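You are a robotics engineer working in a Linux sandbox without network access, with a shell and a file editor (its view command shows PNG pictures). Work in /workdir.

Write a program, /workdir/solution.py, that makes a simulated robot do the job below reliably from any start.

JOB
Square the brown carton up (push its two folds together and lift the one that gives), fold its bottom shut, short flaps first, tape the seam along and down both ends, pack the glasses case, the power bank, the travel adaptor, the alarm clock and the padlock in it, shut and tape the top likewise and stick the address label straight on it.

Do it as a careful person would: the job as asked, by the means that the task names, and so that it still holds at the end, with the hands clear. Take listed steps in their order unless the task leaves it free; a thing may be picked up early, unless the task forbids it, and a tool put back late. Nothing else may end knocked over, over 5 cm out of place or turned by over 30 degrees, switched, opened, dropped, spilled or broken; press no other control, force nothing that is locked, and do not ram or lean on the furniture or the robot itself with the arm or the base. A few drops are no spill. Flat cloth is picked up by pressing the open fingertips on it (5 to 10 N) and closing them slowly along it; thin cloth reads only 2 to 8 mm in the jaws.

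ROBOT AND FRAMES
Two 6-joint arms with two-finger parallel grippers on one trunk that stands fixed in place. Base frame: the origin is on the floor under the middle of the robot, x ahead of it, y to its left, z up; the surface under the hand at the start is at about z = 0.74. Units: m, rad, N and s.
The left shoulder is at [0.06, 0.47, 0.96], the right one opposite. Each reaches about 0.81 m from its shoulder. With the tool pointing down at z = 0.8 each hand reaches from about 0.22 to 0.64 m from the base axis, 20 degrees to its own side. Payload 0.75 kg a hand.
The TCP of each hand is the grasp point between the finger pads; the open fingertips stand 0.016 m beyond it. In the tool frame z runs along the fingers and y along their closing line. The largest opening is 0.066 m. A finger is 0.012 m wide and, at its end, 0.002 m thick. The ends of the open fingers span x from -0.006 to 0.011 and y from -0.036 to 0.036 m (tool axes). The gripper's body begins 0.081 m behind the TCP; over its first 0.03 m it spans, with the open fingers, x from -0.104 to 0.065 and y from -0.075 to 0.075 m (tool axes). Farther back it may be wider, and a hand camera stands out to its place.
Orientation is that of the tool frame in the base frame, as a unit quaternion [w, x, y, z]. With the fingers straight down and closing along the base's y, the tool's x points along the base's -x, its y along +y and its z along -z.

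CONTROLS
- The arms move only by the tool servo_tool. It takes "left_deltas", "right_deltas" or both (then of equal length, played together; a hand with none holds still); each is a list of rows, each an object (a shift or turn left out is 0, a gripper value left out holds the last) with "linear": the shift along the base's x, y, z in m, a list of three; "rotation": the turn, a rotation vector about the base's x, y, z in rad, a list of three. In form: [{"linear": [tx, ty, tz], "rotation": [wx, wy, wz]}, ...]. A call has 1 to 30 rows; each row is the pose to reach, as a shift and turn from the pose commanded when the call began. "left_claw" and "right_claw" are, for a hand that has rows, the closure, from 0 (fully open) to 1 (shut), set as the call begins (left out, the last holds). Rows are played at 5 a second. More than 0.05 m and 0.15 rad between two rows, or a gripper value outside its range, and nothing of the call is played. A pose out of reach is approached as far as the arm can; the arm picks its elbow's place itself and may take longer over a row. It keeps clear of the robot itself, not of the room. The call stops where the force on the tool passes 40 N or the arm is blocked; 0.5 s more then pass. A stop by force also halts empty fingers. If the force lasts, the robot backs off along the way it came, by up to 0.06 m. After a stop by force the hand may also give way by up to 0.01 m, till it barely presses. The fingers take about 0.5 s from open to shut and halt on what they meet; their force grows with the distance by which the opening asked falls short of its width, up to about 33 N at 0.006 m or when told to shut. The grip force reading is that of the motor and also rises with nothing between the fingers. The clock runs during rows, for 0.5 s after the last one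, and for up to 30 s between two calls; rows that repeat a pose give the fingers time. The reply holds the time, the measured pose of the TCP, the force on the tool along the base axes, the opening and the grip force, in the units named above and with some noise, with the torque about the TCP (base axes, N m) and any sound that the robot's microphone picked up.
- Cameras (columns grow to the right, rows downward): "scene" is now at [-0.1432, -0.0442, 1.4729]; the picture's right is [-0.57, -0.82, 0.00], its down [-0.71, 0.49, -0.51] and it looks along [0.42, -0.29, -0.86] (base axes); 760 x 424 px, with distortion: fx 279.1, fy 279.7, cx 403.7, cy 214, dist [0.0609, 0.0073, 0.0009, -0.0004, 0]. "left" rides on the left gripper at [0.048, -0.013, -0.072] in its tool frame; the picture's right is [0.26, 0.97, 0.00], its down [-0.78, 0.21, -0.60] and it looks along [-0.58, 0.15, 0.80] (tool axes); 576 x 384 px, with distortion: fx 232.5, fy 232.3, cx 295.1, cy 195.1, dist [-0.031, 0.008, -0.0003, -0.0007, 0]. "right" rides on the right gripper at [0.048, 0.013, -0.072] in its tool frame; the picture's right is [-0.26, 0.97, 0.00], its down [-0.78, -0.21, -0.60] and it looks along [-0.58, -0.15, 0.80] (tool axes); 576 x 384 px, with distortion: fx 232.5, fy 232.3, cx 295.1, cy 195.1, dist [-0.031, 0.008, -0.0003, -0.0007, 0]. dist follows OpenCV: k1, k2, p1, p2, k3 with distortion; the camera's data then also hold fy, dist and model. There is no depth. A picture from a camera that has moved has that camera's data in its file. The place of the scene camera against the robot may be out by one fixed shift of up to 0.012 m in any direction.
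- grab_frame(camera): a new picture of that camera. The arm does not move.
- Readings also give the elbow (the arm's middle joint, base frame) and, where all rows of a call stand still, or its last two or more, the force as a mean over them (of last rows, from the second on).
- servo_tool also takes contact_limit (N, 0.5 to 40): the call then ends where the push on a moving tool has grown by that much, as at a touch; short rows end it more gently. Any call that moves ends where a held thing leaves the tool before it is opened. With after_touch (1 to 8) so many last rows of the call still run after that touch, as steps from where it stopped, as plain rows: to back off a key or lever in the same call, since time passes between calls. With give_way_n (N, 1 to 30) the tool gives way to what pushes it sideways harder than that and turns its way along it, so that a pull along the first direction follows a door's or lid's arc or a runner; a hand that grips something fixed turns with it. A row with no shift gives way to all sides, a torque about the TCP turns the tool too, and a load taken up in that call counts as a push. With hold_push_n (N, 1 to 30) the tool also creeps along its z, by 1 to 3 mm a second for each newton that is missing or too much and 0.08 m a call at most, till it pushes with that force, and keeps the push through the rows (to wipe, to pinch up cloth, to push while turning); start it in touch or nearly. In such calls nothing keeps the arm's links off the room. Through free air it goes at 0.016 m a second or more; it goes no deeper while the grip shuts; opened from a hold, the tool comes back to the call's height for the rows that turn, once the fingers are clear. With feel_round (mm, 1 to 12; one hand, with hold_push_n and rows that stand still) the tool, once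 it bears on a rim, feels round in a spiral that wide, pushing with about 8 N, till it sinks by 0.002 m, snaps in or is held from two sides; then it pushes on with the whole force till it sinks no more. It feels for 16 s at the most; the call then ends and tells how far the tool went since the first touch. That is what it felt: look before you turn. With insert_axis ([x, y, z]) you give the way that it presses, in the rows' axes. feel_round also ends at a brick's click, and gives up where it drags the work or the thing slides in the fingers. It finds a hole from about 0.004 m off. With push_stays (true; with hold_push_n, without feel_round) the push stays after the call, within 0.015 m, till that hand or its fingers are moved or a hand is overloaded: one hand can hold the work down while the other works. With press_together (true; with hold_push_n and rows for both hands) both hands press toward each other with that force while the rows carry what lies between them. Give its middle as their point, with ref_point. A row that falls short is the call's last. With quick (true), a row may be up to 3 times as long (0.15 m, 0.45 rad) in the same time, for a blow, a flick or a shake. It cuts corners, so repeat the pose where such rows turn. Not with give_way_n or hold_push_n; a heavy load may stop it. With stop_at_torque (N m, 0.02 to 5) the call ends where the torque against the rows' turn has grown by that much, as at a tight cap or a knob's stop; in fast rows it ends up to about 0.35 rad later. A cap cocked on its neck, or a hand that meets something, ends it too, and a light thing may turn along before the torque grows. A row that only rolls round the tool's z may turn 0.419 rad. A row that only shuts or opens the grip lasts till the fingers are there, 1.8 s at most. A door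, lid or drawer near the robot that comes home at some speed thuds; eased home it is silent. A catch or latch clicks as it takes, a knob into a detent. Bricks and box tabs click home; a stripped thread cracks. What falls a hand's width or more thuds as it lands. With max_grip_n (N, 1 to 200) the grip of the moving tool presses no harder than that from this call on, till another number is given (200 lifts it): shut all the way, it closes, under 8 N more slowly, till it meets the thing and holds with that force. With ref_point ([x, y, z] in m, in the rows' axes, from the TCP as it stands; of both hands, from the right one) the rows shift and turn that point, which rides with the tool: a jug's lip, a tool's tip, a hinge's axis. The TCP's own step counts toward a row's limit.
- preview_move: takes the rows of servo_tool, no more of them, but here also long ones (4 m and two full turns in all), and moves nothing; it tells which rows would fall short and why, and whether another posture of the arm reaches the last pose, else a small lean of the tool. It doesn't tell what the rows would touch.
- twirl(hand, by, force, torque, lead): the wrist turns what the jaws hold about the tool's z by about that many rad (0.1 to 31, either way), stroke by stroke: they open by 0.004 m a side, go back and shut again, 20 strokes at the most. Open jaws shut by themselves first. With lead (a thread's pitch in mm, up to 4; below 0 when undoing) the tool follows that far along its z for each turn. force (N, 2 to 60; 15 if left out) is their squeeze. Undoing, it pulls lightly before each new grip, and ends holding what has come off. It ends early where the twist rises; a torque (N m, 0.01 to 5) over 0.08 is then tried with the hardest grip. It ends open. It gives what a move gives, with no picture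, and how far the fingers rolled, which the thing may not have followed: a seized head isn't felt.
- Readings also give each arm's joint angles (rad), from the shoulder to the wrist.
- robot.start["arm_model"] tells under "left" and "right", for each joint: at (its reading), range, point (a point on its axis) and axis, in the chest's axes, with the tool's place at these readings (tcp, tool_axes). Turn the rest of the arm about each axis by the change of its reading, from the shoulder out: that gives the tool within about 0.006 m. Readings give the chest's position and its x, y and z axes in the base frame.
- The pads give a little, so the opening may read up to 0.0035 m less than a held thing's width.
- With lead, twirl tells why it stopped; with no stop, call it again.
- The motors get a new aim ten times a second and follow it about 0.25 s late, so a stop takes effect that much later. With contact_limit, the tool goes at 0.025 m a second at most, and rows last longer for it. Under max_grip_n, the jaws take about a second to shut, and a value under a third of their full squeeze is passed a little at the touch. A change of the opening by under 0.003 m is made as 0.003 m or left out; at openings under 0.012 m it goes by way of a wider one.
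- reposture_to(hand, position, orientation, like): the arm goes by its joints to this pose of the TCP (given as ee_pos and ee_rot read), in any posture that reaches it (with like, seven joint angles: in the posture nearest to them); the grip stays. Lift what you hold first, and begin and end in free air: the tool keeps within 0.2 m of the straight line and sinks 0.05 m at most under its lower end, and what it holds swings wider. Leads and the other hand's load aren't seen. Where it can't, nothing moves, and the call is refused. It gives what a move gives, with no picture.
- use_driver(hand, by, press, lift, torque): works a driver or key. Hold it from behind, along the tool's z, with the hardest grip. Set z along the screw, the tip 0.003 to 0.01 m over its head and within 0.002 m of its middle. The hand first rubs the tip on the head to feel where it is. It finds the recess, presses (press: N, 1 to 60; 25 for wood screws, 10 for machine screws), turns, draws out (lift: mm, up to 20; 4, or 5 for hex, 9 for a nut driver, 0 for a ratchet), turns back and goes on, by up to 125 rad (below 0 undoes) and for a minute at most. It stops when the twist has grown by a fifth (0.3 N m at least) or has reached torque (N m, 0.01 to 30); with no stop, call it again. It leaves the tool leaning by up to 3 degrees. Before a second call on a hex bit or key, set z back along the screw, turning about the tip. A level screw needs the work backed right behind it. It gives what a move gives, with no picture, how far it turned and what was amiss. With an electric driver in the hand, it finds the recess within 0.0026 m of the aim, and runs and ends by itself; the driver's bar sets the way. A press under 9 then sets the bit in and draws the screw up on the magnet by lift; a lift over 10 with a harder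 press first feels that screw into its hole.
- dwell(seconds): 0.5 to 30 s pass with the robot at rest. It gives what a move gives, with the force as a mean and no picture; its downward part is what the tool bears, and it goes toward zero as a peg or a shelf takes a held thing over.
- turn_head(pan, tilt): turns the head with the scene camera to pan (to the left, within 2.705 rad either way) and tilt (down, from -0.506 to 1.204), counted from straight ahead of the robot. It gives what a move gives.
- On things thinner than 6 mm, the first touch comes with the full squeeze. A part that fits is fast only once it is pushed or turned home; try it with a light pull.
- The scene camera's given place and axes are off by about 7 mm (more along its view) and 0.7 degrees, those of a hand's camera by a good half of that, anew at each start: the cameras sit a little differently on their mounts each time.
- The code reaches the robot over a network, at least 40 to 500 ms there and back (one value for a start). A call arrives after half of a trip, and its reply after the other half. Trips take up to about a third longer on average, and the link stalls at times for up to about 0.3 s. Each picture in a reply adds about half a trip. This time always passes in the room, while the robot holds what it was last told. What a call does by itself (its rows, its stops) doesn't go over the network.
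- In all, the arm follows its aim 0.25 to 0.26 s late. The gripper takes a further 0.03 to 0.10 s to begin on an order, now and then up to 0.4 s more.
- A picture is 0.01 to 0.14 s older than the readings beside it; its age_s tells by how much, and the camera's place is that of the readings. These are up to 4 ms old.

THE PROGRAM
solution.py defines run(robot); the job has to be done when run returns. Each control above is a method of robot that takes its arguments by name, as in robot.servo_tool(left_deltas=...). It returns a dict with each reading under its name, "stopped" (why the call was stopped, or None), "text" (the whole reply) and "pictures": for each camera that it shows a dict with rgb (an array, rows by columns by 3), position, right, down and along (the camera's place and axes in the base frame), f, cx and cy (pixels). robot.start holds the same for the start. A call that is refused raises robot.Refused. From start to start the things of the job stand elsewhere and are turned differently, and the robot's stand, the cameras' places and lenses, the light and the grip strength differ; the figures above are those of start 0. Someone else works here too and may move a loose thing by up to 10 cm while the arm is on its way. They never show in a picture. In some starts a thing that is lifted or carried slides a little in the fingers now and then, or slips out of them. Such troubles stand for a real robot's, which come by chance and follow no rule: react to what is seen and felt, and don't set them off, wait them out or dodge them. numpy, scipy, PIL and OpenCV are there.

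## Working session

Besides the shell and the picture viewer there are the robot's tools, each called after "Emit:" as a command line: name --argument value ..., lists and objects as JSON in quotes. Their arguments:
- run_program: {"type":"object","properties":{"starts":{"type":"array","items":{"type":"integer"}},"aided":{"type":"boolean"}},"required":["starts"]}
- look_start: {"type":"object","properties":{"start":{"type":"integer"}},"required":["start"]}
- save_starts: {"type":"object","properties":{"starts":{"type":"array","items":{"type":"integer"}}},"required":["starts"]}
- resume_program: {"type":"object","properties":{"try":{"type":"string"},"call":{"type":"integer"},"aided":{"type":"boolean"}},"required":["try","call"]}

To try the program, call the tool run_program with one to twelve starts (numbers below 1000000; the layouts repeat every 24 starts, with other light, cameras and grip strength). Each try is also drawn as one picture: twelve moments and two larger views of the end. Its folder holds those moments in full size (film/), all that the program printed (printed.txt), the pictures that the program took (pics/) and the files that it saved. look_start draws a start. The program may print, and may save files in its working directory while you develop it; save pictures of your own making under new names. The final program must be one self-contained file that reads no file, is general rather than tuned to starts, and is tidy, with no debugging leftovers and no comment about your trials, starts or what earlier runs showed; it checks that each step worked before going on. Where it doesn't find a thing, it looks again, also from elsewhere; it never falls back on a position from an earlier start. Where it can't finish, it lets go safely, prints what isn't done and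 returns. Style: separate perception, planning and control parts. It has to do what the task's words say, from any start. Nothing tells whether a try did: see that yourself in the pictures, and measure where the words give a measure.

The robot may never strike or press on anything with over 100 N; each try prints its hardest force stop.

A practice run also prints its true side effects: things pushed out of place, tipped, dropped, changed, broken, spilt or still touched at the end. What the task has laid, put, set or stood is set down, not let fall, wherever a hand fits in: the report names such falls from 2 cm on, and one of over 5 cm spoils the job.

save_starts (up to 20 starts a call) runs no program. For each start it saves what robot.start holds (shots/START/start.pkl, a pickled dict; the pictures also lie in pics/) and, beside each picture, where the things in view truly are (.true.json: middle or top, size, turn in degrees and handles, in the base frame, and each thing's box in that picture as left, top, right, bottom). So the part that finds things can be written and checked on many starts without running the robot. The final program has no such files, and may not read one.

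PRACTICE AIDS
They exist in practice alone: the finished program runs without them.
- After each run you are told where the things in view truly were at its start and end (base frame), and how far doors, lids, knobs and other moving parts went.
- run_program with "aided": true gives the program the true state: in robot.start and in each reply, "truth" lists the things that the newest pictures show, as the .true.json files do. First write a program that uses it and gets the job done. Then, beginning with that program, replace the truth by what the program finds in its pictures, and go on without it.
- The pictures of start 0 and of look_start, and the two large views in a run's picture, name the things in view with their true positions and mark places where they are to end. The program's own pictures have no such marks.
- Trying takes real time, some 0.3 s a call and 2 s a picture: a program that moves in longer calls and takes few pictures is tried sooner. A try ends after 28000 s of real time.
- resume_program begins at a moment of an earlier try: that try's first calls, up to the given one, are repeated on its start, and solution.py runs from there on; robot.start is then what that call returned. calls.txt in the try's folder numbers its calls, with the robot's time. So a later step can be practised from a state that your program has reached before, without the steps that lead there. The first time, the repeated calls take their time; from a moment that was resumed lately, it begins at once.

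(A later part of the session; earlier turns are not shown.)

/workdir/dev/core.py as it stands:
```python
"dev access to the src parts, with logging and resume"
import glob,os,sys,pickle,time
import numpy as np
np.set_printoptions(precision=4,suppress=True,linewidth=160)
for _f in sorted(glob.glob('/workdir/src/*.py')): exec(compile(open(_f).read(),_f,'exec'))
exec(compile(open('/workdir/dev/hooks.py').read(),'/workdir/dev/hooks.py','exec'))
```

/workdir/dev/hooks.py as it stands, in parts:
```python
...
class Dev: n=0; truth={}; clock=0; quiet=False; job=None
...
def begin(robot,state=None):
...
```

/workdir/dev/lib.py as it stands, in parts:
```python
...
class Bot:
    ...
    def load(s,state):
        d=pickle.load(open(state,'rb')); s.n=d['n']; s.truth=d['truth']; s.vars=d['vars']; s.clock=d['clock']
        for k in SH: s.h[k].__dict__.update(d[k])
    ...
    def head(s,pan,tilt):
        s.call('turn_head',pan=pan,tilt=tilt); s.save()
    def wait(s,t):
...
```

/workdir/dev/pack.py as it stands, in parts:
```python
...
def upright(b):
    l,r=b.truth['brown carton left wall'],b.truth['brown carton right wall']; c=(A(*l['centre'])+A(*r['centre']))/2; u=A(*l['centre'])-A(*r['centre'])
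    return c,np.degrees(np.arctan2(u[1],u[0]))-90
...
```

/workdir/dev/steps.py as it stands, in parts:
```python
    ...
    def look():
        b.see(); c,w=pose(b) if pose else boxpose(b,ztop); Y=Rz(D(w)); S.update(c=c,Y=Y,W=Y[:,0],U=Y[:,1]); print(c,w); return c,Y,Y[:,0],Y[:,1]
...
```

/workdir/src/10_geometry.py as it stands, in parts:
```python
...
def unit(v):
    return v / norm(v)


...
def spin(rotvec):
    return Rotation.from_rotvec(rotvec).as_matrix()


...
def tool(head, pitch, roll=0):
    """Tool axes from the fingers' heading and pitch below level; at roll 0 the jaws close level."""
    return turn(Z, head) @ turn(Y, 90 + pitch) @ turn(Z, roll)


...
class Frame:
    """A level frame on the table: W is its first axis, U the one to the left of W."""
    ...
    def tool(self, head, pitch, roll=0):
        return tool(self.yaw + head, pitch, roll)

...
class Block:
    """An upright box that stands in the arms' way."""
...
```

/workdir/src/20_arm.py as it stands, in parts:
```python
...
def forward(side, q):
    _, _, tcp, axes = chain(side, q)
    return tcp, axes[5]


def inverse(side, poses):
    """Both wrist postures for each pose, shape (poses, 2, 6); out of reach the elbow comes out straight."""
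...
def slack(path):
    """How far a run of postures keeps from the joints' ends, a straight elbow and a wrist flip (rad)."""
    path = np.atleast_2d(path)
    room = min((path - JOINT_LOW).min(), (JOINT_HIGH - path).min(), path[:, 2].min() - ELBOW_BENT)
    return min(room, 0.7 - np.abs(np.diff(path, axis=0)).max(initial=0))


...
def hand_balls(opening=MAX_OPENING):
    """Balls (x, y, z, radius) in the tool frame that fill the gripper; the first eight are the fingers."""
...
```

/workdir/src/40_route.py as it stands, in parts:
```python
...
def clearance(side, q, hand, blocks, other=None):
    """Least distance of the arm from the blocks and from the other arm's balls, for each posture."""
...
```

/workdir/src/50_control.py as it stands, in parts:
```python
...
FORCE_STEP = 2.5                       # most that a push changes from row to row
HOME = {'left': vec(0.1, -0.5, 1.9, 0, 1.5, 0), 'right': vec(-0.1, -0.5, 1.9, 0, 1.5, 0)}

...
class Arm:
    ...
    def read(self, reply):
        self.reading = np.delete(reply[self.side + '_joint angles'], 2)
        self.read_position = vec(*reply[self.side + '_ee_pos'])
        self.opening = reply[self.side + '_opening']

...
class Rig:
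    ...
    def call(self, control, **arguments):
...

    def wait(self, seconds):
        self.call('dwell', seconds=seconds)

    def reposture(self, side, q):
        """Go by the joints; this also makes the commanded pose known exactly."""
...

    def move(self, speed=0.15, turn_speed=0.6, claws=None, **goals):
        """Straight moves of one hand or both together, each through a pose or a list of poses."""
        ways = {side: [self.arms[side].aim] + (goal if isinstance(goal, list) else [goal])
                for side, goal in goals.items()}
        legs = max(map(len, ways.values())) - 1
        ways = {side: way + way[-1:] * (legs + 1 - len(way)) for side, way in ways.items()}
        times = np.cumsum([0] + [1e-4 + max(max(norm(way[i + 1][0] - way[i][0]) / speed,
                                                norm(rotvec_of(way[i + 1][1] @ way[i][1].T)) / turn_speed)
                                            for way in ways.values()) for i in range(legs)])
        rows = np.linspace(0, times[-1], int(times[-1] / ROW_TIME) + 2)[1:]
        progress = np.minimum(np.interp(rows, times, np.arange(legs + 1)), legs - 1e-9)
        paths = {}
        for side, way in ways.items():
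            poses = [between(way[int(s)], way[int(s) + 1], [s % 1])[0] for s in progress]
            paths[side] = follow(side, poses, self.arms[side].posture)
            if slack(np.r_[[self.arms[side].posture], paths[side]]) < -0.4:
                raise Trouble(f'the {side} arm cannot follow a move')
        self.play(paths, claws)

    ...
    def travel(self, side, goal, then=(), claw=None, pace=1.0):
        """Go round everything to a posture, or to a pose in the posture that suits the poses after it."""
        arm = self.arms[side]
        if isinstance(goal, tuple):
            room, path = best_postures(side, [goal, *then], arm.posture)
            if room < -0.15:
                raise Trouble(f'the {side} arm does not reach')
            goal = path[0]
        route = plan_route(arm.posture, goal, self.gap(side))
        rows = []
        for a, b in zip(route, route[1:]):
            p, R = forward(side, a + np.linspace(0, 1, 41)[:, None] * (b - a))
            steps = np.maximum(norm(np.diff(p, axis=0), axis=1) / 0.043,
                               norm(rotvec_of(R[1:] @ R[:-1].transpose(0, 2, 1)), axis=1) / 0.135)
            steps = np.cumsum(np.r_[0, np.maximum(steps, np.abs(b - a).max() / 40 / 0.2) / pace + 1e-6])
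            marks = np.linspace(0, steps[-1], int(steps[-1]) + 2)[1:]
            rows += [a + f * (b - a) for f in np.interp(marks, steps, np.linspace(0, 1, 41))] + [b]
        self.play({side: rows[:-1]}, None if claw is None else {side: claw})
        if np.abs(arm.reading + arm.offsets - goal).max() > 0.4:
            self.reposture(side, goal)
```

```bash
cd /workdir && cat > src/30_camera.py <<'E'
# ======================================================================== perception: pictures

class View:
    """A picture, and the true place of the camera that took it."""

    def __init__(self, picture, arm=None):
        self.rgb = picture['rgb'].astype(np.float32)
        self.focal, self.centre = vec(picture['f'], picture['fy']), vec(picture['cx'], picture['cy'])
        self.dist = vec(*picture['dist'])
        self.told = vec(*picture['position']), np.array([picture['right'], picture['down'], picture['along']]).T
        self.position, self.axes = self.told
        self.side, self.reading = (arm.side, arm.reading) if arm else (None, None)

    def correct(self, mount, offsets=None):
        """Place the camera, given its turn and shift on its mount and the arm's joint offsets."""
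        position, axes = self.told
        if self.side is None:
            self.position, self.axes = position + mount[3:], spin(mount[:3]) @ axes
        else:
            (p0, R0), (p, R) = forward(self.side, self.reading), forward(self.side, self.reading + offsets)
            self.position = p + R @ (R0.T @ (position - p0) + mount[3:])
            self.axes = R @ spin(mount[:3]) @ R0.T @ axes
        return self

    def project(self, points):
        local = (points - self.position) @ self.axes
        x, y = np.moveaxis(np.clip(local[..., :2] / np.maximum(local[..., 2:], 1e-3), -2.5, 2.5), -1, 0)
        k1, k2, p1, p2, k3 = self.dist
        r = x * x + y * y
        gain = 1 + r * (k1 + r * (k2 + r * k3))
        return self.centre + self.focal * np.stack([x * gain + 2 * p1 * x * y + p2 * (r + 2 * x * x),
                                                    y * gain + 2 * p2 * x * y + p1 * (r + 2 * y * y)], -1)

    def on_level(self, pixels, z):
        """Where the rays through these pixels meet the level z."""
        flat = cv2.undistortPoints(((pixels - self.centre) / self.focal).reshape(-1, 1, 2), np.eye(3), self.dist)
        rays = flat.reshape(-1, 2) @ self.axes[:, :2].T + self.axes[:, 2]
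        return self.position + rays * ((z - self.position[2]) / np.minimum(rays[:, 2:], -1e-6))

    def inside(self, pixels, border=2):
        return ((pixels > border) & (pixels < vec(*self.rgb.shape[1::-1]) - 1 - border)).all(-1)


def sample(image, pixels):
    """An image's values at any array of pixels."""
    flat = pixels.reshape(-1, 2).astype(np.float32)
    table = np.resize(flat, (len(flat) // 1024 + 1, 1024, 2))
    values = cv2.remap(image, table, None, cv2.INTER_LINEAR).reshape(-1, *image.shape[2:])[:len(flat)]
    return values.reshape(pixels.shape[:-1] + image.shape[2:])


E
python3 - <<'E'
import re
s=open('/workdir/src/50_control.py').read()
s=s.replace("""    def wait(self, seconds):""","""    def look(self, camera='scene'):
        picture = self.call('grab_frame', camera=camera)['pictures'][camera]
        if camera == 'scene':
            return View(picture).correct(self.scene_error)
        arm = self.arms[camera]
        return View(picture, arm).correct(arm.mount, arm.offsets)

    def wait(self, seconds):""")
s=s.replace("""HOME = {'left': vec(0.1, -0.5, 1.9, 0, 1.5, 0), 'right': vec(-0.1, -0.5, 1.9, 0, 1.5, 0)}""","""HOME = {'left': vec(-0.1, -0.5, 1.9, 0, 1.5, 0), 'right': vec(-0.1, -0.5, 1.9, 0, 1.5, 0)}
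AWAY = vec(-0.9, -0.8, 2.15, 0, 1.45, 0)""")
open('/workdir/src/50_control.py','w').write(s)
E
cat > solution.py <<'E'
import sys; sys.path.insert(0,'/workdir/dev')
from core import *
def calibration_postures(side,target,view,now,count=7):
    p0,R0=forward(side,view.reading); eye=R0.T@(view.told[0]-p0); axes=R0.T@view.told[1]
    ray=unit(axes@vec(0,-0.15,1))
    random=np.random.default_rng(1); poses=[]
    for head,pitch,roll,d in random.uniform((-180,5,-180,0.2),(180,100,180,0.42),(3000,4)):
        R=tool(head,pitch,roll); p=target-R@(ray*d+eye)
        if 0.89<p[2]<1.1 and 0.25<p[0]<0.58 and (R@ray)[2]<-0.55: poses.append((p,R))
    q=inverse(side,poses).reshape(-1,6); q=q[[slack(x)>0.2 for x in q]]
    q=q[clearance(side,q,hand_balls(),ROBOT_BODY+[Block(Frame(0,0,0),(0,2),(-2,2),(0,0.85)),Block(Frame(0,0,0),(0.64,2),(-2,2),(0,1.02))])>0.02]
    w=vec(1,2,2,1,1,0.4); chosen=[norm((q-now)*w,axis=1).argmin()]
    while len(chosen)<count: chosen.append(norm((q[:,None]-q[chosen])*w,axis=-1).min(1).argmax())
    left=list(q[chosen]); out=[now]
    while left: out.append(left.pop(int(np.argmin([np.abs(x-out[-1]).sum() for x in left]))))
    print(len(q)); return out[1:]
def run(robot):
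    r=begin(robot)
    r.blocks['low']=Block(Frame(0,0,0),(0,2),(-2,2),(0,0.84)); r.blocks['card']=Block(Frame(0,0,0),(0.66,2),(-2,2),(0,1.02))
    for k in SIDES: r.reposture(k,r.arms[k].posture+vec(0,-0.08,0,0,0,0))
    for k in SIDES: r.travel(k,AWAY)
    r.call('turn_head',pan=-0.25,tilt=0.85); r.look()
    T={t['name']:t for t in robot.start['truth']}; T.update(Dev.truth)
    t=T['brown carton left wall']; W=-vec(*t['axis']); target=vec(*t['pivot'])-np.cross(Z,W)*0.03
    for k in SIDES:
        v=r.look(k)
        for q in calibration_postures(k,target,v,r.arms[k].posture):
            r.travel(k,q); r.look(k)
        r.travel(k,AWAY)
    r.look()
E
sed -i 's/^class R:/class R:/' dev/dry; python3 - <<'E'
s=open('/workdir/dev/dry').read()
s=s.replace("T=[0]\n","import json\nR.start['truth']=[t for f in glob.glob('/workdir/shots/14/pics/*.true.json') for t in json.load(open(f))['things']]\nT=[0]\n")
open('/workdir/dev/dry','w').write(s)
E
dev/dry; cat tmp/dry/log.txt
```

```text
102
50step too big call 40 right
dry ok, robot time 90 s, cpu 0.4 s
```

```bash
cd /workdir && sed -i 's|axis=1) / 0.043,|axis=1) / 0.04,|; s|axis=1) / 0.135)|axis=1) / 0.12)|' src/50_control.py && sed -i 's/turn_speed=0.6/turn_speed=0.55/' src/50_control.py && dev/dry
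```

```text
dry ok, robot time 96 s, cpu 0.4 s
```

Emit:
run_program --starts '[0,1,2,3,4,5,6,7,8,9,10,11]' --aided true

```text
start 0: the program crashed; ended at 12 s after 7 calls; force stops 0; side effects: none; picture: runs/090_start0/film.png
truly, at the start (base frame, m): brown carton middle [0.463, -0.35, 0.742], turned -74.0 degrees; glasses case middle [0.347, 0.028, 0.757], turned 35.0 degrees; brown carton inside top [0.423, -0.362, 0.841], turned -74.0 degrees; power bank middle [0.388, -0.081, 0.751], turned -9.0 degrees; travel adaptor middle [0.293, -0.174, 0.759], turned 52.0 degrees; alarm clock middle [0.413, -0.169, 0.752], turned -84.0 degrees; padlock middle [0.582, -0.141, 0.749], turned -131.0 degrees; address label middle [0.545, 0.013, 0.815], turned -107.0 degrees; label feeder middle [0.563, 0.008, 0.777], turned -107.0 degrees; brown carton left bottom flap middle [0.365, -0.349, 0.749], turned to 0.0 degrees (shut 90.0, open 0.0); brown carton front bottom flap middle [0.369, -0.377, 0.742], turned to 0.0 degrees (shut 90.0, open 0.0); brown carton left wall middle [0.455, -0.324, 0.749], turned to 2.0 degrees (shut 90.0, open 0.0); brown carton back bottom flap middle [0.422, -0.564, 0.752], turned to 0.0 degrees (shut 90.0, open 0.0); brown carton back wall middle [0.516, -0.538, 0.752], turned to 178.0 degrees (shut 90.0, open 0.0); brown carton left top flap middle [0.546, -0.298, 0.749], turned to 0.0 degrees (shut 90.0, open 0.0); brown carton front top flap middle [0.557, -0.324, 0.742], turned to 0.0 degrees (shut 90.0, open 0.0)
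truly, at the end (base frame, m): glasses case middle [0.347, 0.028, 0.757], turned 35.0 degrees; brown carton inside top [0.423, -0.362, 0.841], turned -74.0 degrees; power bank middle [0.388, -0.081, 0.751], turned -9.0 degrees; travel adaptor middle [0.293, -0.174, 0.759], turned 52.0 degrees; alarm clock middle [0.413, -0.169, 0.752], turned -84.0 degrees; padlock middle [0.582, -0.141, 0.749], turned -131.0 degrees; address label middle [0.545, 0.013, 0.815], turned -107.0 degrees; folded teal t-shirt middle [0.419, 0.655, 0.771], turned -89.0 degrees; brown carton back bottom flap middle [0.422, -0.564, 0.752], turned to 0.0 degrees (shut 90.0, open 0.0); folded teal t-shirt middle [0.411, 0.646, 0.75], turned -91.0 degrees; brown carton right bottom flap middle [0.434, -0.59, 0.745], turned to -0.0 degrees (shut 90.0, open 0.0)
truly, parts that move: brown carton left bottom flap turns from 90 (shut) to 0 (open) degrees: 0 at the start, 0 to 0 on the way, 0 at the end; brown carton front bottom flap turns from 90 (shut) to 0 (open) degrees: 0 at the start, 0 to 0 on the way, 0 at the end; brown carton left wall turns from 90 (shut) to 0 (open) degrees: 2 at the start, 2 to 2 on the way, 2 at the end; brown carton back bottom flap turns from 90 (shut) to 0 (open) degrees: 0 at the start, 0 to 0 on the way, 0 at the end; brown carton back wall turns from 90 (shut) to 0 (open) degrees: 178 at the start, 178 to 178 on the way, 178 at the end; brown carton left top flap turns from 90 (shut) to 0 (open) degrees: 0 at the start, 0 to 0 on the way, 0 at the end; brown carton front top flap turns from 90 (shut) to 0 (open) degrees: 0 at the start, 0 to 0 on the way, 0 at the end; brown carton right bottom flap turns from 90 (shut) to 0 (open) degrees: -0 at the start, -0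 to -0 on the way, -0 at the end
Traceback (most recent call last):
  File "solution.py", line 27, in run
    for q in calibration_postures(k,target,v,r.arms[k].posture):
             ~~~~~~~~~~~~~~~~~~~~^^^^^^^^^^^^^^^^^^^^^^^^^^^^^^
  File "solution.py", line 12, in calibration_postures
    w=vec(1,2,2,1,1,0.4); chosen=[norm((q-now)*w,axis=1).argmin()]
                                  ~~~~~~~~~~~~~~~~~~~~~~~~~~~~~^^
ValueError: attempt to get argmin of an empty sequence

start 1: the program crashed; ended at 11 s after 7 calls; force stops 0; side effects: none; picture: runs/090_start1/film.png
truly, at the start (base frame, m): brown carton middle [0.371, -0.369, 0.742], turned -69.0 degrees; glasses case middle [0.406, 0.087, 0.757], turned 31.0 degrees; brown carton inside top [0.332, -0.384, 0.841], turned -69.0 degrees; power bank middle [0.284, -0.102, 0.751], turned 144.0 degrees; travel adaptor middle [0.307, -0.19, 0.759], turned 92.0 degrees; alarm clock middle [0.445, -0.071, 0.752], turned -160.0 degrees; padlock middle [0.606, -0.265, 0.749], turned 17.0 degrees; address label middle [0.544, -0.049, 0.815], turned -84.0 degrees; brown carton left wall middle [0.361, -0.343, 0.749], turned to 2.0 degrees (shut 90.0, open 0.0); brown carton left bottom flap middle [0.274, -0.377, 0.749], turned to 0.0 degrees (shut 90.0, open 0.0); brown carton front bottom flap middle [0.28, -0.405, 0.742], turned to 0.0 degrees (shut 90.0, open 0.0); brown carton left top flap middle [0.448, -0.309, 0.749], turned to 0.0 degrees (shut 90.0, open 0.0); brown carton front top flap middle [0.462, -0.333, 0.742], turned to 0.0 degrees (shut 90.0, open 0.0); brown carton back wall middle [0.442, -0.551, 0.752], turned to 178.0 degrees (shut 90.0, open 0.0); brown carton back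 bottom flap middle [0.351, -0.586, 0.752], turned to 0.0 degrees (shut 90.0, open 0.0); brown carton back top flap middle [0.533, -0.515, 0.752], turned to 0.0 degrees (shut 90.0, open 0.0)
truly, at the end (base frame, m): brown carton middle [0.371, -0.369, 0.742], turned -69.0 degrees; glasses case middle [0.406, 0.087, 0.757], turned 31.0 degrees; brown carton inside top [0.332, -0.384, 0.841], turned -69.0 degrees; power bank middle [0.284, -0.102, 0.751], turned 144.0 degrees; travel adaptor middle [0.307, -0.19, 0.759], turned 92.0 degrees; alarm clock middle [0.445, -0.071, 0.752], turned -160.0 degrees; padlock middle [0.606, -0.265, 0.749], turned 17.0 degrees; address label middle [0.544, -0.049, 0.815], turned -84.0 degrees; brown carton back bottom flap middle [0.351, -0.586, 0.752], turned to 0.0 degrees (shut 90.0, open 0.0); folded teal t-shirt middle [0.419, 0.655, 0.771], turned -89.0 degrees; folded teal t-shirt middle [0.411, 0.646, 0.75], turned -91.0 degrees; brown carton front bottom flap middle [0.28, -0.405, 0.742], turned to 0.0 degrees (shut 90.0, open 0.0); brown carton left bottom flap middle [0.274, -0.377, 0.749], turned to 0.0 degrees (shut 90.0, open 0.0); brown carton back wall middle [0.442, -0.551, 0.752], turned to 178.0 degrees (shut 90.0, open 0.0)
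truly, parts that move: brown carton left wall turns from 90 (shut) to 0 (open) degrees: 2 at the start, 2 to 2 on the way, 2 at the end; brown carton left bottom flap turns from 90 (shut) to 0 (open) degrees: 0 at the start, 0 to 0 on the way, 0 at the end; brown carton front bottom flap turns from 90 (shut) to 0 (open) degrees: 0 at the start, 0 to 0 on the way, 0 at the end; brown carton left top flap turns from 90 (shut) to 0 (open) degrees: 0 at the start, 0 to 0 on the way, 0 at the end; brown carton front top flap turns from 90 (shut) to 0 (open) degrees: 0 at the start, 0 to 0 on the way, 0 at the end; brown carton back wall turns from 90 (shut) to 0 (open) degrees: 178 at the start, 178 to 178 on the way, 178 at the end; brown carton back bottom flap turns from 90 (shut) to 0 (open) degrees: 0 at the start, 0 to 0 on the way, 0 at the end; brown carton back top flap turns from 90 (shut) to 0 (open) degrees: 0 at the start, 0 to 0 on the way, 0 at the end
Traceback (most recent call last):
  File "solution.py", line 27, in run
    for q in calibration_postures(k,target,v,r.arms[k].posture):
             ~~~~~~~~~~~~~~~~~~~~^^^^^^^^^^^^^^^^^^^^^^^^^^^^^^
  File "solution.py", line 12, in calibration_postures
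    w=vec(1,2,2,1,1,0.4); chosen=[norm((q-now)*w,axis=1).argmin()]
                                  ~~~~~~~~~~~~~~~~~~~~~~~~~~~~~^^
ValueError: attempt to get argmin of an empty sequence

start 2: the program crashed; ended at 8 s after 7 calls; force stops 0; side effects: none; picture: runs/090_start2/film.png
truly, at the start (base frame, m): glasses case middle [0.468, 0.088, 0.757], turned 71.0 degrees; brown carton inside top [0.427, -0.347, 0.841], turned -91.0 degrees; power bank middle [0.365, 0.022, 0.751], turned -78.0 degrees; travel adaptor middle [0.361, -0.107, 0.759], turned -179.0 degrees; alarm clock middle [0.495, -0.143, 0.752], turned -147.0 degrees; padlock middle [0.636, -0.128, 0.749], turned 106.0 degrees; address label middle [0.598, 0.052, 0.815], turned -122.0 degrees; folded teal t-shirt middle [0.519, 0.655, 0.771], turned -89.0 degrees; folded teal t-shirt middle [0.511, 0.646, 0.75], turned -91.0 degrees; brown carton left bottom flap middle [0.375, -0.319, 0.749], turned to 0.0 degrees (shut 90.0, open 0.0); brown carton front bottom flap middle [0.371, -0.346, 0.742], turned to 0.0 degrees (shut 90.0, open 0.0); brown carton left wall middle [0.469, -0.321, 0.749], turned to 2.0 degrees (shut 90.0, open 0.0); brown carton back bottom flap middle [0.368, -0.541, 0.752], turned to 0.0 degrees (shut 90.0, open 0.0); brown carton back wall middle [0.465, -0.543, 0.752], turned to 178.0 degrees (shut 90.0, open 0.0); brown carton left top flap middle [0.563, -0.322, 0.749], turned to 0.0 degrees (shut 90.0, open 0.0); brown carton front top flap middle [0.566, -0.35, 0.742], turned to 0.0 degrees (shut 90.0, open 0.0)
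truly, at the end (base frame, m): glasses case middle [0.468, 0.088, 0.757], turned 71.0 degrees; brown carton inside top [0.427, -0.347, 0.841], turned -91.0 degrees; power bank middle [0.365, 0.022, 0.751], turned -78.0 degrees; travel adaptor middle [0.361, -0.107, 0.759], turned -179.0 degrees; alarm clock middle [0.495, -0.143, 0.752], turned -147.0 degrees; padlock middle [0.636, -0.128, 0.749], turned 106.0 degrees; address label middle [0.598, 0.052, 0.815], turned -122.0 degrees; brown carton back bottom flap middle [0.368, -0.541, 0.752], turned to 0.0 degrees (shut 90.0, open 0.0); brown carton back wall middle [0.465, -0.543, 0.752], turned to 178.0 degrees (shut 90.0, open 0.0)
truly, parts that move: brown carton left bottom flap turns from 90 (shut) to 0 (open) degrees: 0 at the start, 0 to 0 on the way, 0 at the end; brown carton front bottom flap turns from 90 (shut) to 0 (open) degrees: 0 at the start, 0 to 0 on the way, 0 at the end; brown carton left wall turns from 90 (shut) to 0 (open) degrees: 2 at the start, 2 to 2 on the way, 2 at the end; brown carton back bottom flap turns from 90 (shut) to 0 (open) degrees: 0 at the start, 0 to 0 on the way, 0 at the end; brown carton back wall turns from 90 (shut) to 0 (open) degrees: 178 at the start, 178 to 178 on the way, 178 at the end; brown carton left top flap turns from 90 (shut) to 0 (open) degrees: 0 at the start, 0 to 0 on the way, 0 at the end; brown carton front top flap turns from 90 (shut) to 0 (open) degrees: 0 at the start, 0 to 0 on the way, 0 at the end; brown carton back top flap turns from 90 (shut) to 0 (open) degrees: 0 at the start, 0 to 0 on the way, 0 at the end
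Traceback (most recent call last):
  File "solution.py", line 27, in run
    for q in calibration_postures(k,target,v,r.arms[k].posture):
             ~~~~~~~~~~~~~~~~~~~~^^^^^^^^^^^^^^^^^^^^^^^^^^^^^^
  File "solution.py", line 12, in calibration_postures
    w=vec(1,2,2,1,1,0.4); chosen=[norm((q-now)*w,axis=1).argmin()]
                                  ~~~~~~~~~~~~~~~~~~~~~~~~~~~~~^^
ValueError: attempt to get argmin of an empty sequence

start 3: the program crashed; ended at 7 s after 7 calls; force stops 0; side effects: none; picture: runs/090_start3/film.png
truly, at the start (base frame, m): glasses case middle [0.442, -0.014, 0.757], turned 3.0 degrees; brown carton inside top [0.403, -0.376, 0.841], turned -90.0 degrees; power bank middle [0.384, 0.084, 0.751], turned -179.0 degrees; travel adaptor middle [0.417, -0.104, 0.759], turned 49.0 degrees; alarm clock middle [0.505, -0.119, 0.752], turned -79.0 degrees; padlock middle [0.603, 0.049, 0.749], turned -107.0 degrees; address label middle [0.624, -0.125, 0.815], turned -98.0 degrees; folded teal t-shirt middle [0.519, 0.655, 0.771], turned -89.0 degrees; folded teal t-shirt middle [0.511, 0.646, 0.75], turned -91.0 degrees; brown carton left bottom flap middle [0.351, -0.349, 0.749], turned to 0.0 degrees (shut 90.0, open 0.0); brown carton front bottom flap middle [0.347, -0.376, 0.742], turned to 0.0 degrees (shut 90.0, open 0.0); brown carton left wall middle [0.445, -0.349, 0.749], turned to 2.0 degrees (shut 90.0, open 0.0); brown carton back bottom flap middle [0.347, -0.571, 0.752], turned to 0.0 degrees (shut 90.0, open 0.0); brown carton back wall middle [0.445, -0.571, 0.752], turned to 178.0 degrees (shut 90.0, open 0.0); brown carton left top flap middle [0.539, -0.349, 0.749], turned to 0.0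 degrees (shut 90.0, open 0.0); brown carton front top flap middle [0.543, -0.376, 0.742], turned to 0.0 degrees (shut 90.0, open 0.0)
truly, at the end (base frame, m): glasses case middle [0.442, -0.014, 0.757], turned 3.0 degrees; brown carton inside top [0.403, -0.376, 0.841], turned -90.0 degrees; power bank middle [0.384, 0.084, 0.751], turned -179.0 degrees; travel adaptor middle [0.417, -0.104, 0.759], turned 49.0 degrees; alarm clock middle [0.505, -0.119, 0.752], turned -79.0 degrees; padlock middle [0.603, 0.049, 0.749], turned -107.0 degrees; address label middle [0.624, -0.125, 0.815], turned -98.0 degrees; brown carton back bottom flap middle [0.347, -0.571, 0.752], turned to 0.0 degrees (shut 90.0, open 0.0); brown carton back wall middle [0.445, -0.571, 0.752], turned to 178.0 degrees (shut 90.0, open 0.0)
truly, parts that move: brown carton left bottom flap turns from 90 (shut) to 0 (open) degrees: 0 at the start, 0 to 0 on the way, 0 at the end; brown carton front bottom flap turns from 90 (shut) to 0 (open) degrees: 0 at the start, 0 to 0 on the way, 0 at the end; brown carton left wall turns from 90 (shut) to 0 (open) degrees: 2 at the start, 2 to 2 on the way, 2 at the end; brown carton back bottom flap turns from 90 (shut) to 0 (open) degrees: 0 at the start, 0 to 0 on the way, 0 at the end; brown carton back wall turns from 90 (shut) to 0 (open) degrees: 178 at the start, 178 to 178 on the way, 178 at the end; brown carton left top flap turns from 90 (shut) to 0 (open) degrees: 0 at the start, 0 to 0 on the way, 0 at the end; brown carton front top flap turns from 90 (shut) to 0 (open) degrees: 0 at the start, 0 to 0 on the way, 0 at the end; brown carton back top flap turns from 90 (shut) to 0 (open) degrees: 0 at the start, 0 to 0 on the way, 0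 at the end
Traceback (most recent call last):
  File "solution.py", line 27, in run
    for q in calibration_postures(k,target,v,r.arms[k].posture):
             ~~~~~~~~~~~~~~~~~~~~^^^^^^^^^^^^^^^^^^^^^^^^^^^^^^
  File "solution.py", line 12, in calibration_postures
    w=vec(1,2,2,1,1,0.4); chosen=[norm((q-now)*w,axis=1).argmin()]
                                  ~~~~~~~~~~~~~~~~~~~~~~~~~~~~~^^
ValueError: attempt to get argmin of an empty sequence

start 4: the program crashed; ended at 10 s after 7 calls; force stops 0; side effects: none; picture: runs/090_start4/film.png
truly, at the start (base frame, m): glasses case middle [0.391, 0.138, 0.757], turned 92.0 degrees; brown carton inside top [0.49, -0.297, 0.841], turned -100.0 degrees; power bank middle [0.336, -0.13, 0.751], turned 140.0 degrees; travel adaptor middle [0.587, 0.142, 0.759], turned -94.0 degrees; alarm clock middle [0.601, -0.117, 0.752], turned 60.0 degrees; padlock middle [0.472, -0.101, 0.749], turned 58.0 degrees; address label middle [0.571, 0.017, 0.815], turned -87.0 degrees; brown carton front bottom flap middle [0.435, -0.288, 0.742], turned to 0.0 degrees (shut 90.0, open 0.0); brown carton left bottom flap middle [0.444, -0.261, 0.749], turned to 0.0 degrees (shut 90.0, open 0.0); brown carton back bottom flap middle [0.401, -0.48, 0.752], turned to 0.0 degrees (shut 90.0, open 0.0); label feeder middle [0.589, 0.018, 0.777], turned -87.0 degrees; brown carton right bottom flap middle [0.4, -0.507, 0.745], turned to -0.0 degrees (shut 90.0, open 0.0); brown carton left wall middle [0.536, -0.277, 0.749], turned to 2.0 degrees (shut 90.0, open 0.0); brown carton back wall middle [0.497, -0.497, 0.752], turned to 178.0 degrees (shut 90.0, open 0.0); brown carton left top flap middle [0.628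, -0.294, 0.749], turned to 0.0 degrees (shut 90.0, open 0.0); brown carton front top flap middle [0.627, -0.322, 0.742], turned to 0.0 degrees (shut 90.0, open 0.0)
truly, at the end (base frame, m): glasses case middle [0.391, 0.138, 0.757], turned 92.0 degrees; brown carton inside top [0.49, -0.297, 0.841], turned -100.0 degrees; power bank middle [0.336, -0.13, 0.751], turned 140.0 degrees; travel adaptor middle [0.587, 0.142, 0.759], turned -94.0 degrees; alarm clock middle [0.601, -0.117, 0.752], turned 60.0 degrees; padlock middle [0.472, -0.101, 0.749], turned 58.0 degrees; address label middle [0.571, 0.017, 0.815], turned -87.0 degrees; brown carton right bottom flap middle [0.4, -0.507, 0.745], turned to -0.0 degrees (shut 90.0, open 0.0); brown carton back bottom flap middle [0.401, -0.48, 0.752], turned to 0.0 degrees (shut 90.0, open 0.0); folded teal t-shirt middle [0.469, 0.705, 0.771], turned -89.0 degrees; folded teal t-shirt middle [0.461, 0.696, 0.75], turned -91.0 degrees
truly, parts that move: brown carton front bottom flap turns from 90 (shut) to 0 (open) degrees: 0 at the start, 0 to 0 on the way, 0 at the end; brown carton left bottom flap turns from 90 (shut) to 0 (open) degrees: 0 at the start, 0 to 0 on the way, 0 at the end; brown carton back bottom flap turns from 90 (shut) to 0 (open) degrees: 0 at the start, 0 to 0 on the way, 0 at the end; brown carton right bottom flap turns from 90 (shut) to 0 (open) degrees: -0 at the start, -0 to -0 on the way, -0 at the end; brown carton left wall turns from 90 (shut) to 0 (open) degrees: 2 at the start, 2 to 2 on the way, 2 at the end; brown carton back wall turns from 90 (shut) to 0 (open) degrees: 178 at the start, 178 to 178 on the way, 178 at the end; brown carton left top flap turns from 90 (shut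) to 0 (open) degrees: 0 at the start, 0 to 0 on the way, 0 at the end; brown carton front top flap turns from 90 (shut) to 0 (open) degrees: 0 at the start, 0 to 0 on the way, 0 at the end
Traceback (most recent call last):
  File "solution.py", line 27, in run
    for q in calibration_postures(k,target,v,r.arms[k].posture):
             ~~~~~~~~~~~~~~~~~~~~^^^^^^^^^^^^^^^^^^^^^^^^^^^^^^
  File "solution.py", line 12, in calibration_postures
    w=vec(1,2,2,1,1,0.4); chosen=[norm((q-now)*w,axis=1).argmin()]
                                  ~~~~~~~~~~~~~~~~~~~~~~~~~~~~~^^
ValueError: attempt to get argmin of an empty sequence

start 5: the program crashed; ended at 7 s after 7 calls; force stops 0; side effects: none; picture: runs/090_start5/film.png
truly, at the start (base frame, m): glasses case middle [0.386, 0.136, 0.757], turned 74.0 degrees; brown carton inside top [0.357, -0.357, 0.841], turned -85.0 degrees; power bank middle [0.431, -0.06, 0.751], turned -94.0 degrees; travel adaptor middle [0.26, -0.168, 0.759], turned -68.0 degrees; alarm clock middle [0.339, -0.153, 0.752], turned -101.0 degrees; padlock middle [0.572, -0.167, 0.749], turned -108.0 degrees; address label middle [0.559, -0.018, 0.815], turned -75.0 degrees; folded teal t-shirt middle [0.419, 0.655, 0.771], turned -89.0 degrees; folded teal t-shirt middle [0.411, 0.646, 0.75], turned -91.0 degrees; brown carton left bottom flap middle [0.303, -0.334, 0.749], turned to 0.0 degrees (shut 90.0, open 0.0); brown carton front bottom flap middle [0.302, -0.362, 0.742], turned to 0.0 degrees (shut 90.0, open 0.0); brown carton left wall middle [0.396, -0.326, 0.749], turned to 2.0 degrees (shut 90.0, open 0.0); brown carton back bottom flap middle [0.32, -0.556, 0.752], turned to 0.0 degrees (shut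 90.0, open 0.0); brown carton back wall middle [0.417, -0.547, 0.752], turned to 178.0 degrees (shut 90.0, open 0.0); brown carton left top flap middle [0.489, -0.317, 0.749], turned to 0.0 degrees (shut 90.0, open 0.0); brown carton front top flap middle [0.496, -0.344, 0.742], turned to 0.0 degrees (shut 90.0, open 0.0)
truly, at the end (base frame, m): glasses case middle [0.386, 0.136, 0.757], turned 74.0 degrees; brown carton inside top [0.357, -0.357, 0.841], turned -85.0 degrees; power bank middle [0.431, -0.06, 0.751], turned -94.0 degrees; travel adaptor middle [0.26, -0.168, 0.759], turned -68.0 degrees; alarm clock middle [0.339, -0.153, 0.752], turned -101.0 degrees; padlock middle [0.572, -0.167, 0.749], turned -108.0 degrees; address label middle [0.559, -0.018, 0.815], turned -75.0 degrees; brown carton back bottom flap middle [0.32, -0.556, 0.752], turned to 0.0 degrees (shut 90.0, open 0.0); folded teal t-shirt middle [0.419, 0.655, 0.771], turned -89.0 degrees; folded teal t-shirt middle [0.411, 0.646, 0.75], turned -91.0 degrees; brown carton back wall middle [0.417, -0.547, 0.752], turned to 178.0 degrees (shut 90.0, open 0.0)
truly, parts that move: brown carton left bottom flap turns from 90 (shut) to 0 (open) degrees: 0 at the start, 0 to 0 on the way, 0 at the end; brown carton front bottom flap turns from 90 (shut) to 0 (open) degrees: 0 at the start, 0 to 0 on the way, 0 at the end; brown carton left wall turns from 90 (shut) to 0 (open) degrees: 2 at the start, 2 to 2 on the way, 2 at the end; brown carton back bottom flap turns from 90 (shut) to 0 (open) degrees: 0 at the start, 0 to 0 on the way, 0 at the end; brown carton back wall turns from 90 (shut) to 0 (open) degrees: 178 at the start, 178 to 178 on the way, 178 at the end; brown carton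 left top flap turns from 90 (shut) to 0 (open) degrees: 0 at the start, 0 to 0 on the way, 0 at the end; brown carton front top flap turns from 90 (shut) to 0 (open) degrees: 0 at the start, 0 to 0 on the way, 0 at the end
Traceback (most recent call last):
  File "solution.py", line 27, in run
    for q in calibration_postures(k,target,v,r.arms[k].posture):
             ~~~~~~~~~~~~~~~~~~~~^^^^^^^^^^^^^^^^^^^^^^^^^^^^^^
  File "solution.py", line 12, in calibration_postures
    w=vec(1,2,2,1,1,0.4); chosen=[norm((q-now)*w,axis=1).argmin()]
                                  ~~~~~~~~~~~~~~~~~~~~~~~~~~~~~^^
ValueError: attempt to get argmin of an empty sequence

start 6: the program ran to its end; ended at 114 s after 46 calls; force stops 0; side effects: none; picture: runs/090_start6/film.png
truly, at the start (base frame, m): glasses case middle [0.421, 0.25, 0.757], turned -121.0 degrees; brown carton inside top [0.495, -0.167, 0.841], turned -119.0 degrees; power bank middle [0.373, 0.082, 0.751], turned -11.0 degrees; travel adaptor middle [0.315, -0.051, 0.759], turned -51.0 degrees; alarm clock middle [0.471, 0.043, 0.752], turned 168.0 degrees; padlock middle [0.552, 0.21, 0.749], turned 60.0 degrees; address label middle [0.629, 0.053, 0.815], turned -68.0 degrees; brown carton back bottom flap middle [0.352, -0.31, 0.752], turned to 0.0 degrees (shut 90.0, open 0.0); brown carton right bottom flap middle [0.341, -0.336, 0.745], turned to -0.0 degrees (shut 90.0, open 0.0); brown carton front bottom flap middle [0.447, -0.14, 0.742], turned to 0.0 degrees (shut 90.0, open 0.0); brown carton left bottom flap middle [0.464, -0.118, 0.749], turned to 0.0 degrees (shut 90.0, open 0.0); brown carton back wall middle [0.437, -0.358, 0.752], turned to 178.0 degrees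 (shut 90.0, open 0.0); brown carton left wall middle [0.546, -0.164, 0.749], turned to 2.0 degrees (shut 90.0, open 0.0); brown carton back top flap middle [0.522, -0.406, 0.752], turned to 0.0 degrees (shut 90.0, open 0.0); brown carton front top flap middle [0.617, -0.236, 0.742], turned to 0.0 degrees (shut 90.0, open 0.0); brown carton left top flap middle [0.627, -0.21, 0.749], turned to 0.0 degrees (shut 90.0, open 0.0)
truly, at the end (base frame, m): glasses case middle [0.421, 0.25, 0.757], turned -121.0 degrees; brown carton inside top [0.495, -0.167, 0.841], turned -119.0 degrees; power bank middle [0.373, 0.082, 0.751], turned -11.0 degrees; travel adaptor middle [0.315, -0.051, 0.759], turned -51.0 degrees; alarm clock middle [0.471, 0.043, 0.752], turned 168.0 degrees; padlock middle [0.552, 0.21, 0.749], turned 60.0 degrees; address label middle [0.629, 0.053, 0.815], turned -68.0 degrees
truly, parts that move: brown carton back bottom flap turns from 90 (shut) to 0 (open) degrees: 0 at the start, 0 to 0 on the way, 0 at the end; brown carton right bottom flap turns from 90 (shut) to 0 (open) degrees: -0 at the start, -0 to -0 on the way, -0 at the end; brown carton front bottom flap turns from 90 (shut) to 0 (open) degrees: 0 at the start, 0 to 0 on the way, 0 at the end; brown carton left bottom flap turns from 90 (shut) to 0 (open) degrees: 0 at the start, 0 to 0 on the way, 0 at the end; brown carton back wall turns from 90 (shut) to 0 (open) degrees: 178 at the start, 178 to 178 on the way, 178 at the end; brown carton left wall turns from 90 (shut) to 0 (open) degrees: 2 at the start, 2 to 2 on the way, 2 at the end; brown carton back top flap turns from 90 (shut) to 0 (open) degrees: 0 at the start, 0 to 0 on the way, 0 at the end; brown carton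 front top flap turns from 90 (shut) to 0 (open) degrees: 0 at the start, 0 to 0 on the way, 0 at the end

start 7: the program crashed; ended at 8 s after 7 calls; force stops 0; side effects: none; picture: runs/090_start7/film.png
truly, at the start (base frame, m): glasses case middle [0.435, 0.219, 0.757], turned 166.0 degrees; brown carton inside top [0.513, -0.276, 0.841], turned -93.0 degrees; power bank middle [0.385, 0.066, 0.751], turned 107.0 degrees; travel adaptor middle [0.407, -0.086, 0.759], turned -54.0 degrees; alarm clock middle [0.522, 0.024, 0.752], turned -133.0 degrees; padlock middle [0.634, -0.103, 0.749], turned 97.0 degrees; address label middle [0.64, 0.1, 0.815], turned -65.0 degrees; folded teal t-shirt middle [0.519, 0.755, 0.771], turned -89.0 degrees; folded teal t-shirt middle [0.511, 0.746, 0.75], turned -91.0 degrees; brown carton left bottom flap middle [0.462, -0.246, 0.749], turned to 0.0 degrees (shut 90.0, open 0.0); brown carton front bottom flap middle [0.457, -0.273, 0.742], turned to 0.0 degrees (shut 90.0, open 0.0); brown carton back bottom flap middle [0.449, -0.468, 0.752], turned to 0.0 degrees (shut 90.0, open 0.0); brown carton right bottom flap middle [0.451, -0.496, 0.745], turned to -0.0 degrees (shut 90.0, open 0.0); brown carton left wall middle [0.556, -0.25, 0.749], turned to 2.0 degrees (shut 90.0, open 0.0); brown carton back wall middle [0.546, -0.472, 0.752], turned to 178.0 degrees (shut 90.0, open 0.0)
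truly, at the end (base frame, m): glasses case middle [0.435, 0.219, 0.757], turned 166.0 degrees; brown carton inside top [0.513, -0.276, 0.841], turned -93.0 degrees; power bank middle [0.385, 0.066, 0.751], turned 107.0 degrees; travel adaptor middle [0.407, -0.086, 0.759], turned -54.0 degrees; alarm clock middle [0.522, 0.024, 0.752], turned -133.0 degrees; padlock middle [0.634, -0.103, 0.749], turned 97.0 degrees; address label middle [0.64, 0.1, 0.815], turned -65.0 degrees
truly, parts that move: brown carton left bottom flap turns from 90 (shut) to 0 (open) degrees: 0 at the start, 0 to 0 on the way, 0 at the end; brown carton front bottom flap turns from 90 (shut) to 0 (open) degrees: 0 at the start, 0 to 0 on the way, 0 at the end; brown carton back bottom flap turns from 90 (shut) to 0 (open) degrees: 0 at the start, 0 to 0 on the way, 0 at the end; brown carton right bottom flap turns from 90 (shut) to 0 (open) degrees: -0 at the start, -0 to -0 on the way, -0 at the end; brown carton left wall turns from 90 (shut) to 0 (open) degrees: 2 at the start, 2 to 2 on the way, 2 at the end; brown carton back wall turns from 90 (shut) to 0 (open) degrees: 178 at the start, 178 to 178 on the way, 178 at the end
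Traceback (most recent call last):
  File "solution.py", line 27, in run
    for q in calibration_postures(k,target,v,r.arms[k].posture):
             ~~~~~~~~~~~~~~~~~~~~^^^^^^^^^^^^^^^^^^^^^^^^^^^^^^
  File "solution.py", line 12, in calibration_postures
    w=vec(1,2,2,1,1,0.4); chosen=[norm((q-now)*w,axis=1).argmin()]
                                  ~~~~~~~~~~~~~~~~~~~~~~~~~~~~~^^
ValueError: attempt to get argmin of an empty sequence

start 8: the program ran to its end; ended at 129 s after 45 calls; force stops 0; side effects: none; picture: runs/090_start8/film.png
truly, at the start (base frame, m): brown carton middle [0.412, -0.213, 0.742], turned -87.0 degrees; glasses case middle [0.403, 0.157, 0.757], turned 85.0 degrees; brown carton inside top [0.37, -0.215, 0.841], turned -87.0 degrees; power bank middle [0.502, 0.092, 0.751], turned -6.0 degrees; travel adaptor middle [0.336, 0.021, 0.759], turned 72.0 degrees; alarm clock middle [0.462, -0.022, 0.752], turned 103.0 degrees; padlock middle [0.546, -0.014, 0.749], turned 75.0 degrees; address label middle [0.511, 0.2, 0.815], turned -89.0 degrees; brown carton left bottom flap middle [0.317, -0.19, 0.749], turned to 0.0 degrees (shut 90.0, open 0.0); brown carton front bottom flap middle [0.315, -0.218, 0.742], turned to 0.0 degrees (shut 90.0, open 0.0); brown carton left wall middle [0.411, -0.185, 0.749], turned to 2.0 degrees (shut 90.0, open 0.0); label feeder middle [0.529, 0.2, 0.777], turned -89.0 degrees; brown carton back bottom flap middle [0.325, -0.413, 0.752], turned to 0.0 degrees (shut 90.0, open 0.0); brown carton back wall middle [0.422, -0.407, 0.752], turned to 178.0 degrees (shut 90.0, open 0.0); brown carton left top flap middle [0.504, -0.18, 0.749], turned to 0.0 degrees (shut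 90.0, open 0.0); brown carton front top flap middle [0.51, -0.208, 0.742], turned to 0.0 degrees (shut 90.0, open 0.0)
truly, at the end (base frame, m): glasses case middle [0.403, 0.157, 0.757], turned 85.0 degrees; brown carton inside top [0.37, -0.215, 0.841], turned -87.0 degrees; power bank middle [0.502, 0.092, 0.751], turned -6.0 degrees; travel adaptor middle [0.336, 0.021, 0.759], turned 72.0 degrees; alarm clock middle [0.462, -0.022, 0.752], turned 103.0 degrees; padlock middle [0.546, -0.014, 0.749], turned 75.0 degrees; address label middle [0.511, 0.2, 0.815], turned -89.0 degrees; brown carton back bottom flap middle [0.325, -0.413, 0.752], turned to 0.0 degrees (shut 90.0, open 0.0)
truly, parts that move: brown carton left bottom flap turns from 90 (shut) to 0 (open) degrees: 0 at the start, 0 to 0 on the way, 0 at the end; brown carton front bottom flap turns from 90 (shut) to 0 (open) degrees: 0 at the start, 0 to 0 on the way, 0 at the end; brown carton left wall turns from 90 (shut) to 0 (open) degrees: 2 at the start, 2 to 2 on the way, 2 at the end; brown carton back bottom flap turns from 90 (shut) to 0 (open) degrees: 0 at the start, 0 to 0 on the way, 0 at the end; brown carton back wall turns from 90 (shut) to 0 (open) degrees: 178 at the start, 178 to 178 on the way, 178 at the end; brown carton left top flap turns from 90 (shut) to 0 (open) degrees: 0 at the start, 0 to 0 on the way, 0 at the end; brown carton front top flap turns from 90 (shut) to 0 (open) degrees: 0 at the start, 0 to 0 on the way, 0 at the end; brown carton back top flap turns from 90 (shut) to 0 (open) degrees: 0 at the start, 0 to 0 on the way, 0 at the end

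start 9: the program ran to its end; ended at 104 s after 44 calls; force stops 0; side effects: none; picture: runs/090_start9/film.png
truly, at the start (base frame, m): glasses case middle [0.418, 0.102, 0.757], turned 3.0 degrees; brown carton inside top [0.482, -0.251, 0.841], turned -99.0 degrees; power bank middle [0.432, 0.015, 0.751], turned 7.0 degrees; travel adaptor middle [0.361, -0.066, 0.759], turned -38.0 degrees; alarm clock middle [0.463, 0.228, 0.752], turned -124.0 degrees; padlock middle [0.541, 0.021, 0.749], turned 174.0 degrees; address label middle [0.652, 0.112, 0.815], turned -121.0 degrees; brown carton left bottom flap middle [0.435, -0.216, 0.749], turned to 0.0 degrees (shut 90.0, open 0.0); brown carton front bottom flap middle [0.427, -0.243, 0.742], turned to 0.0 degrees (shut 90.0, open 0.0); brown carton left wall middle [0.528, -0.231, 0.749], turned to 2.0 degrees (shut 90.0, open 0.0); brown carton back bottom flap middle [0.397, -0.436, 0.752], turned to 0.0 degrees (shut 90.0, open 0.0); brown carton right bottom flap middle [0.397, -0.463, 0.745], turned to -0.0 degrees (shut 90.0, open 0.0); brown carton back wall middle [0.494, -0.45, 0.752], turned to 178.0 degrees (shut 90.0, open 0.0); brown carton left top flap middle [0.62, -0.245, 0.749], turned to 0.0 degrees (shut 90.0, open 0.0); brown carton front top flap middle [0.62, -0.273, 0.742], turned to 0.0 degrees (shut 90.0, open 0.0); label feeder middle [0.668, 0.103, 0.777], turned -121.0 degrees
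truly, at the end (base frame, m): glasses case middle [0.418, 0.102, 0.757], turned 3.0 degrees; brown carton inside top [0.482, -0.251, 0.841], turned -99.0 degrees; power bank middle [0.432, 0.015, 0.751], turned 7.0 degrees; travel adaptor middle [0.361, -0.066, 0.759], turned -38.0 degrees; alarm clock middle [0.463, 0.228, 0.752], turned -124.0 degrees; padlock middle [0.541, 0.021, 0.749], turned 174.0 degrees; address label middle [0.652, 0.112, 0.815], turned -121.0 degrees; brown carton right bottom flap middle [0.397, -0.463, 0.745], turned to -0.0 degrees (shut 90.0, open 0.0); brown carton back bottom flap middle [0.397, -0.436, 0.752], turned to 0.0 degrees (shut 90.0, open 0.0)
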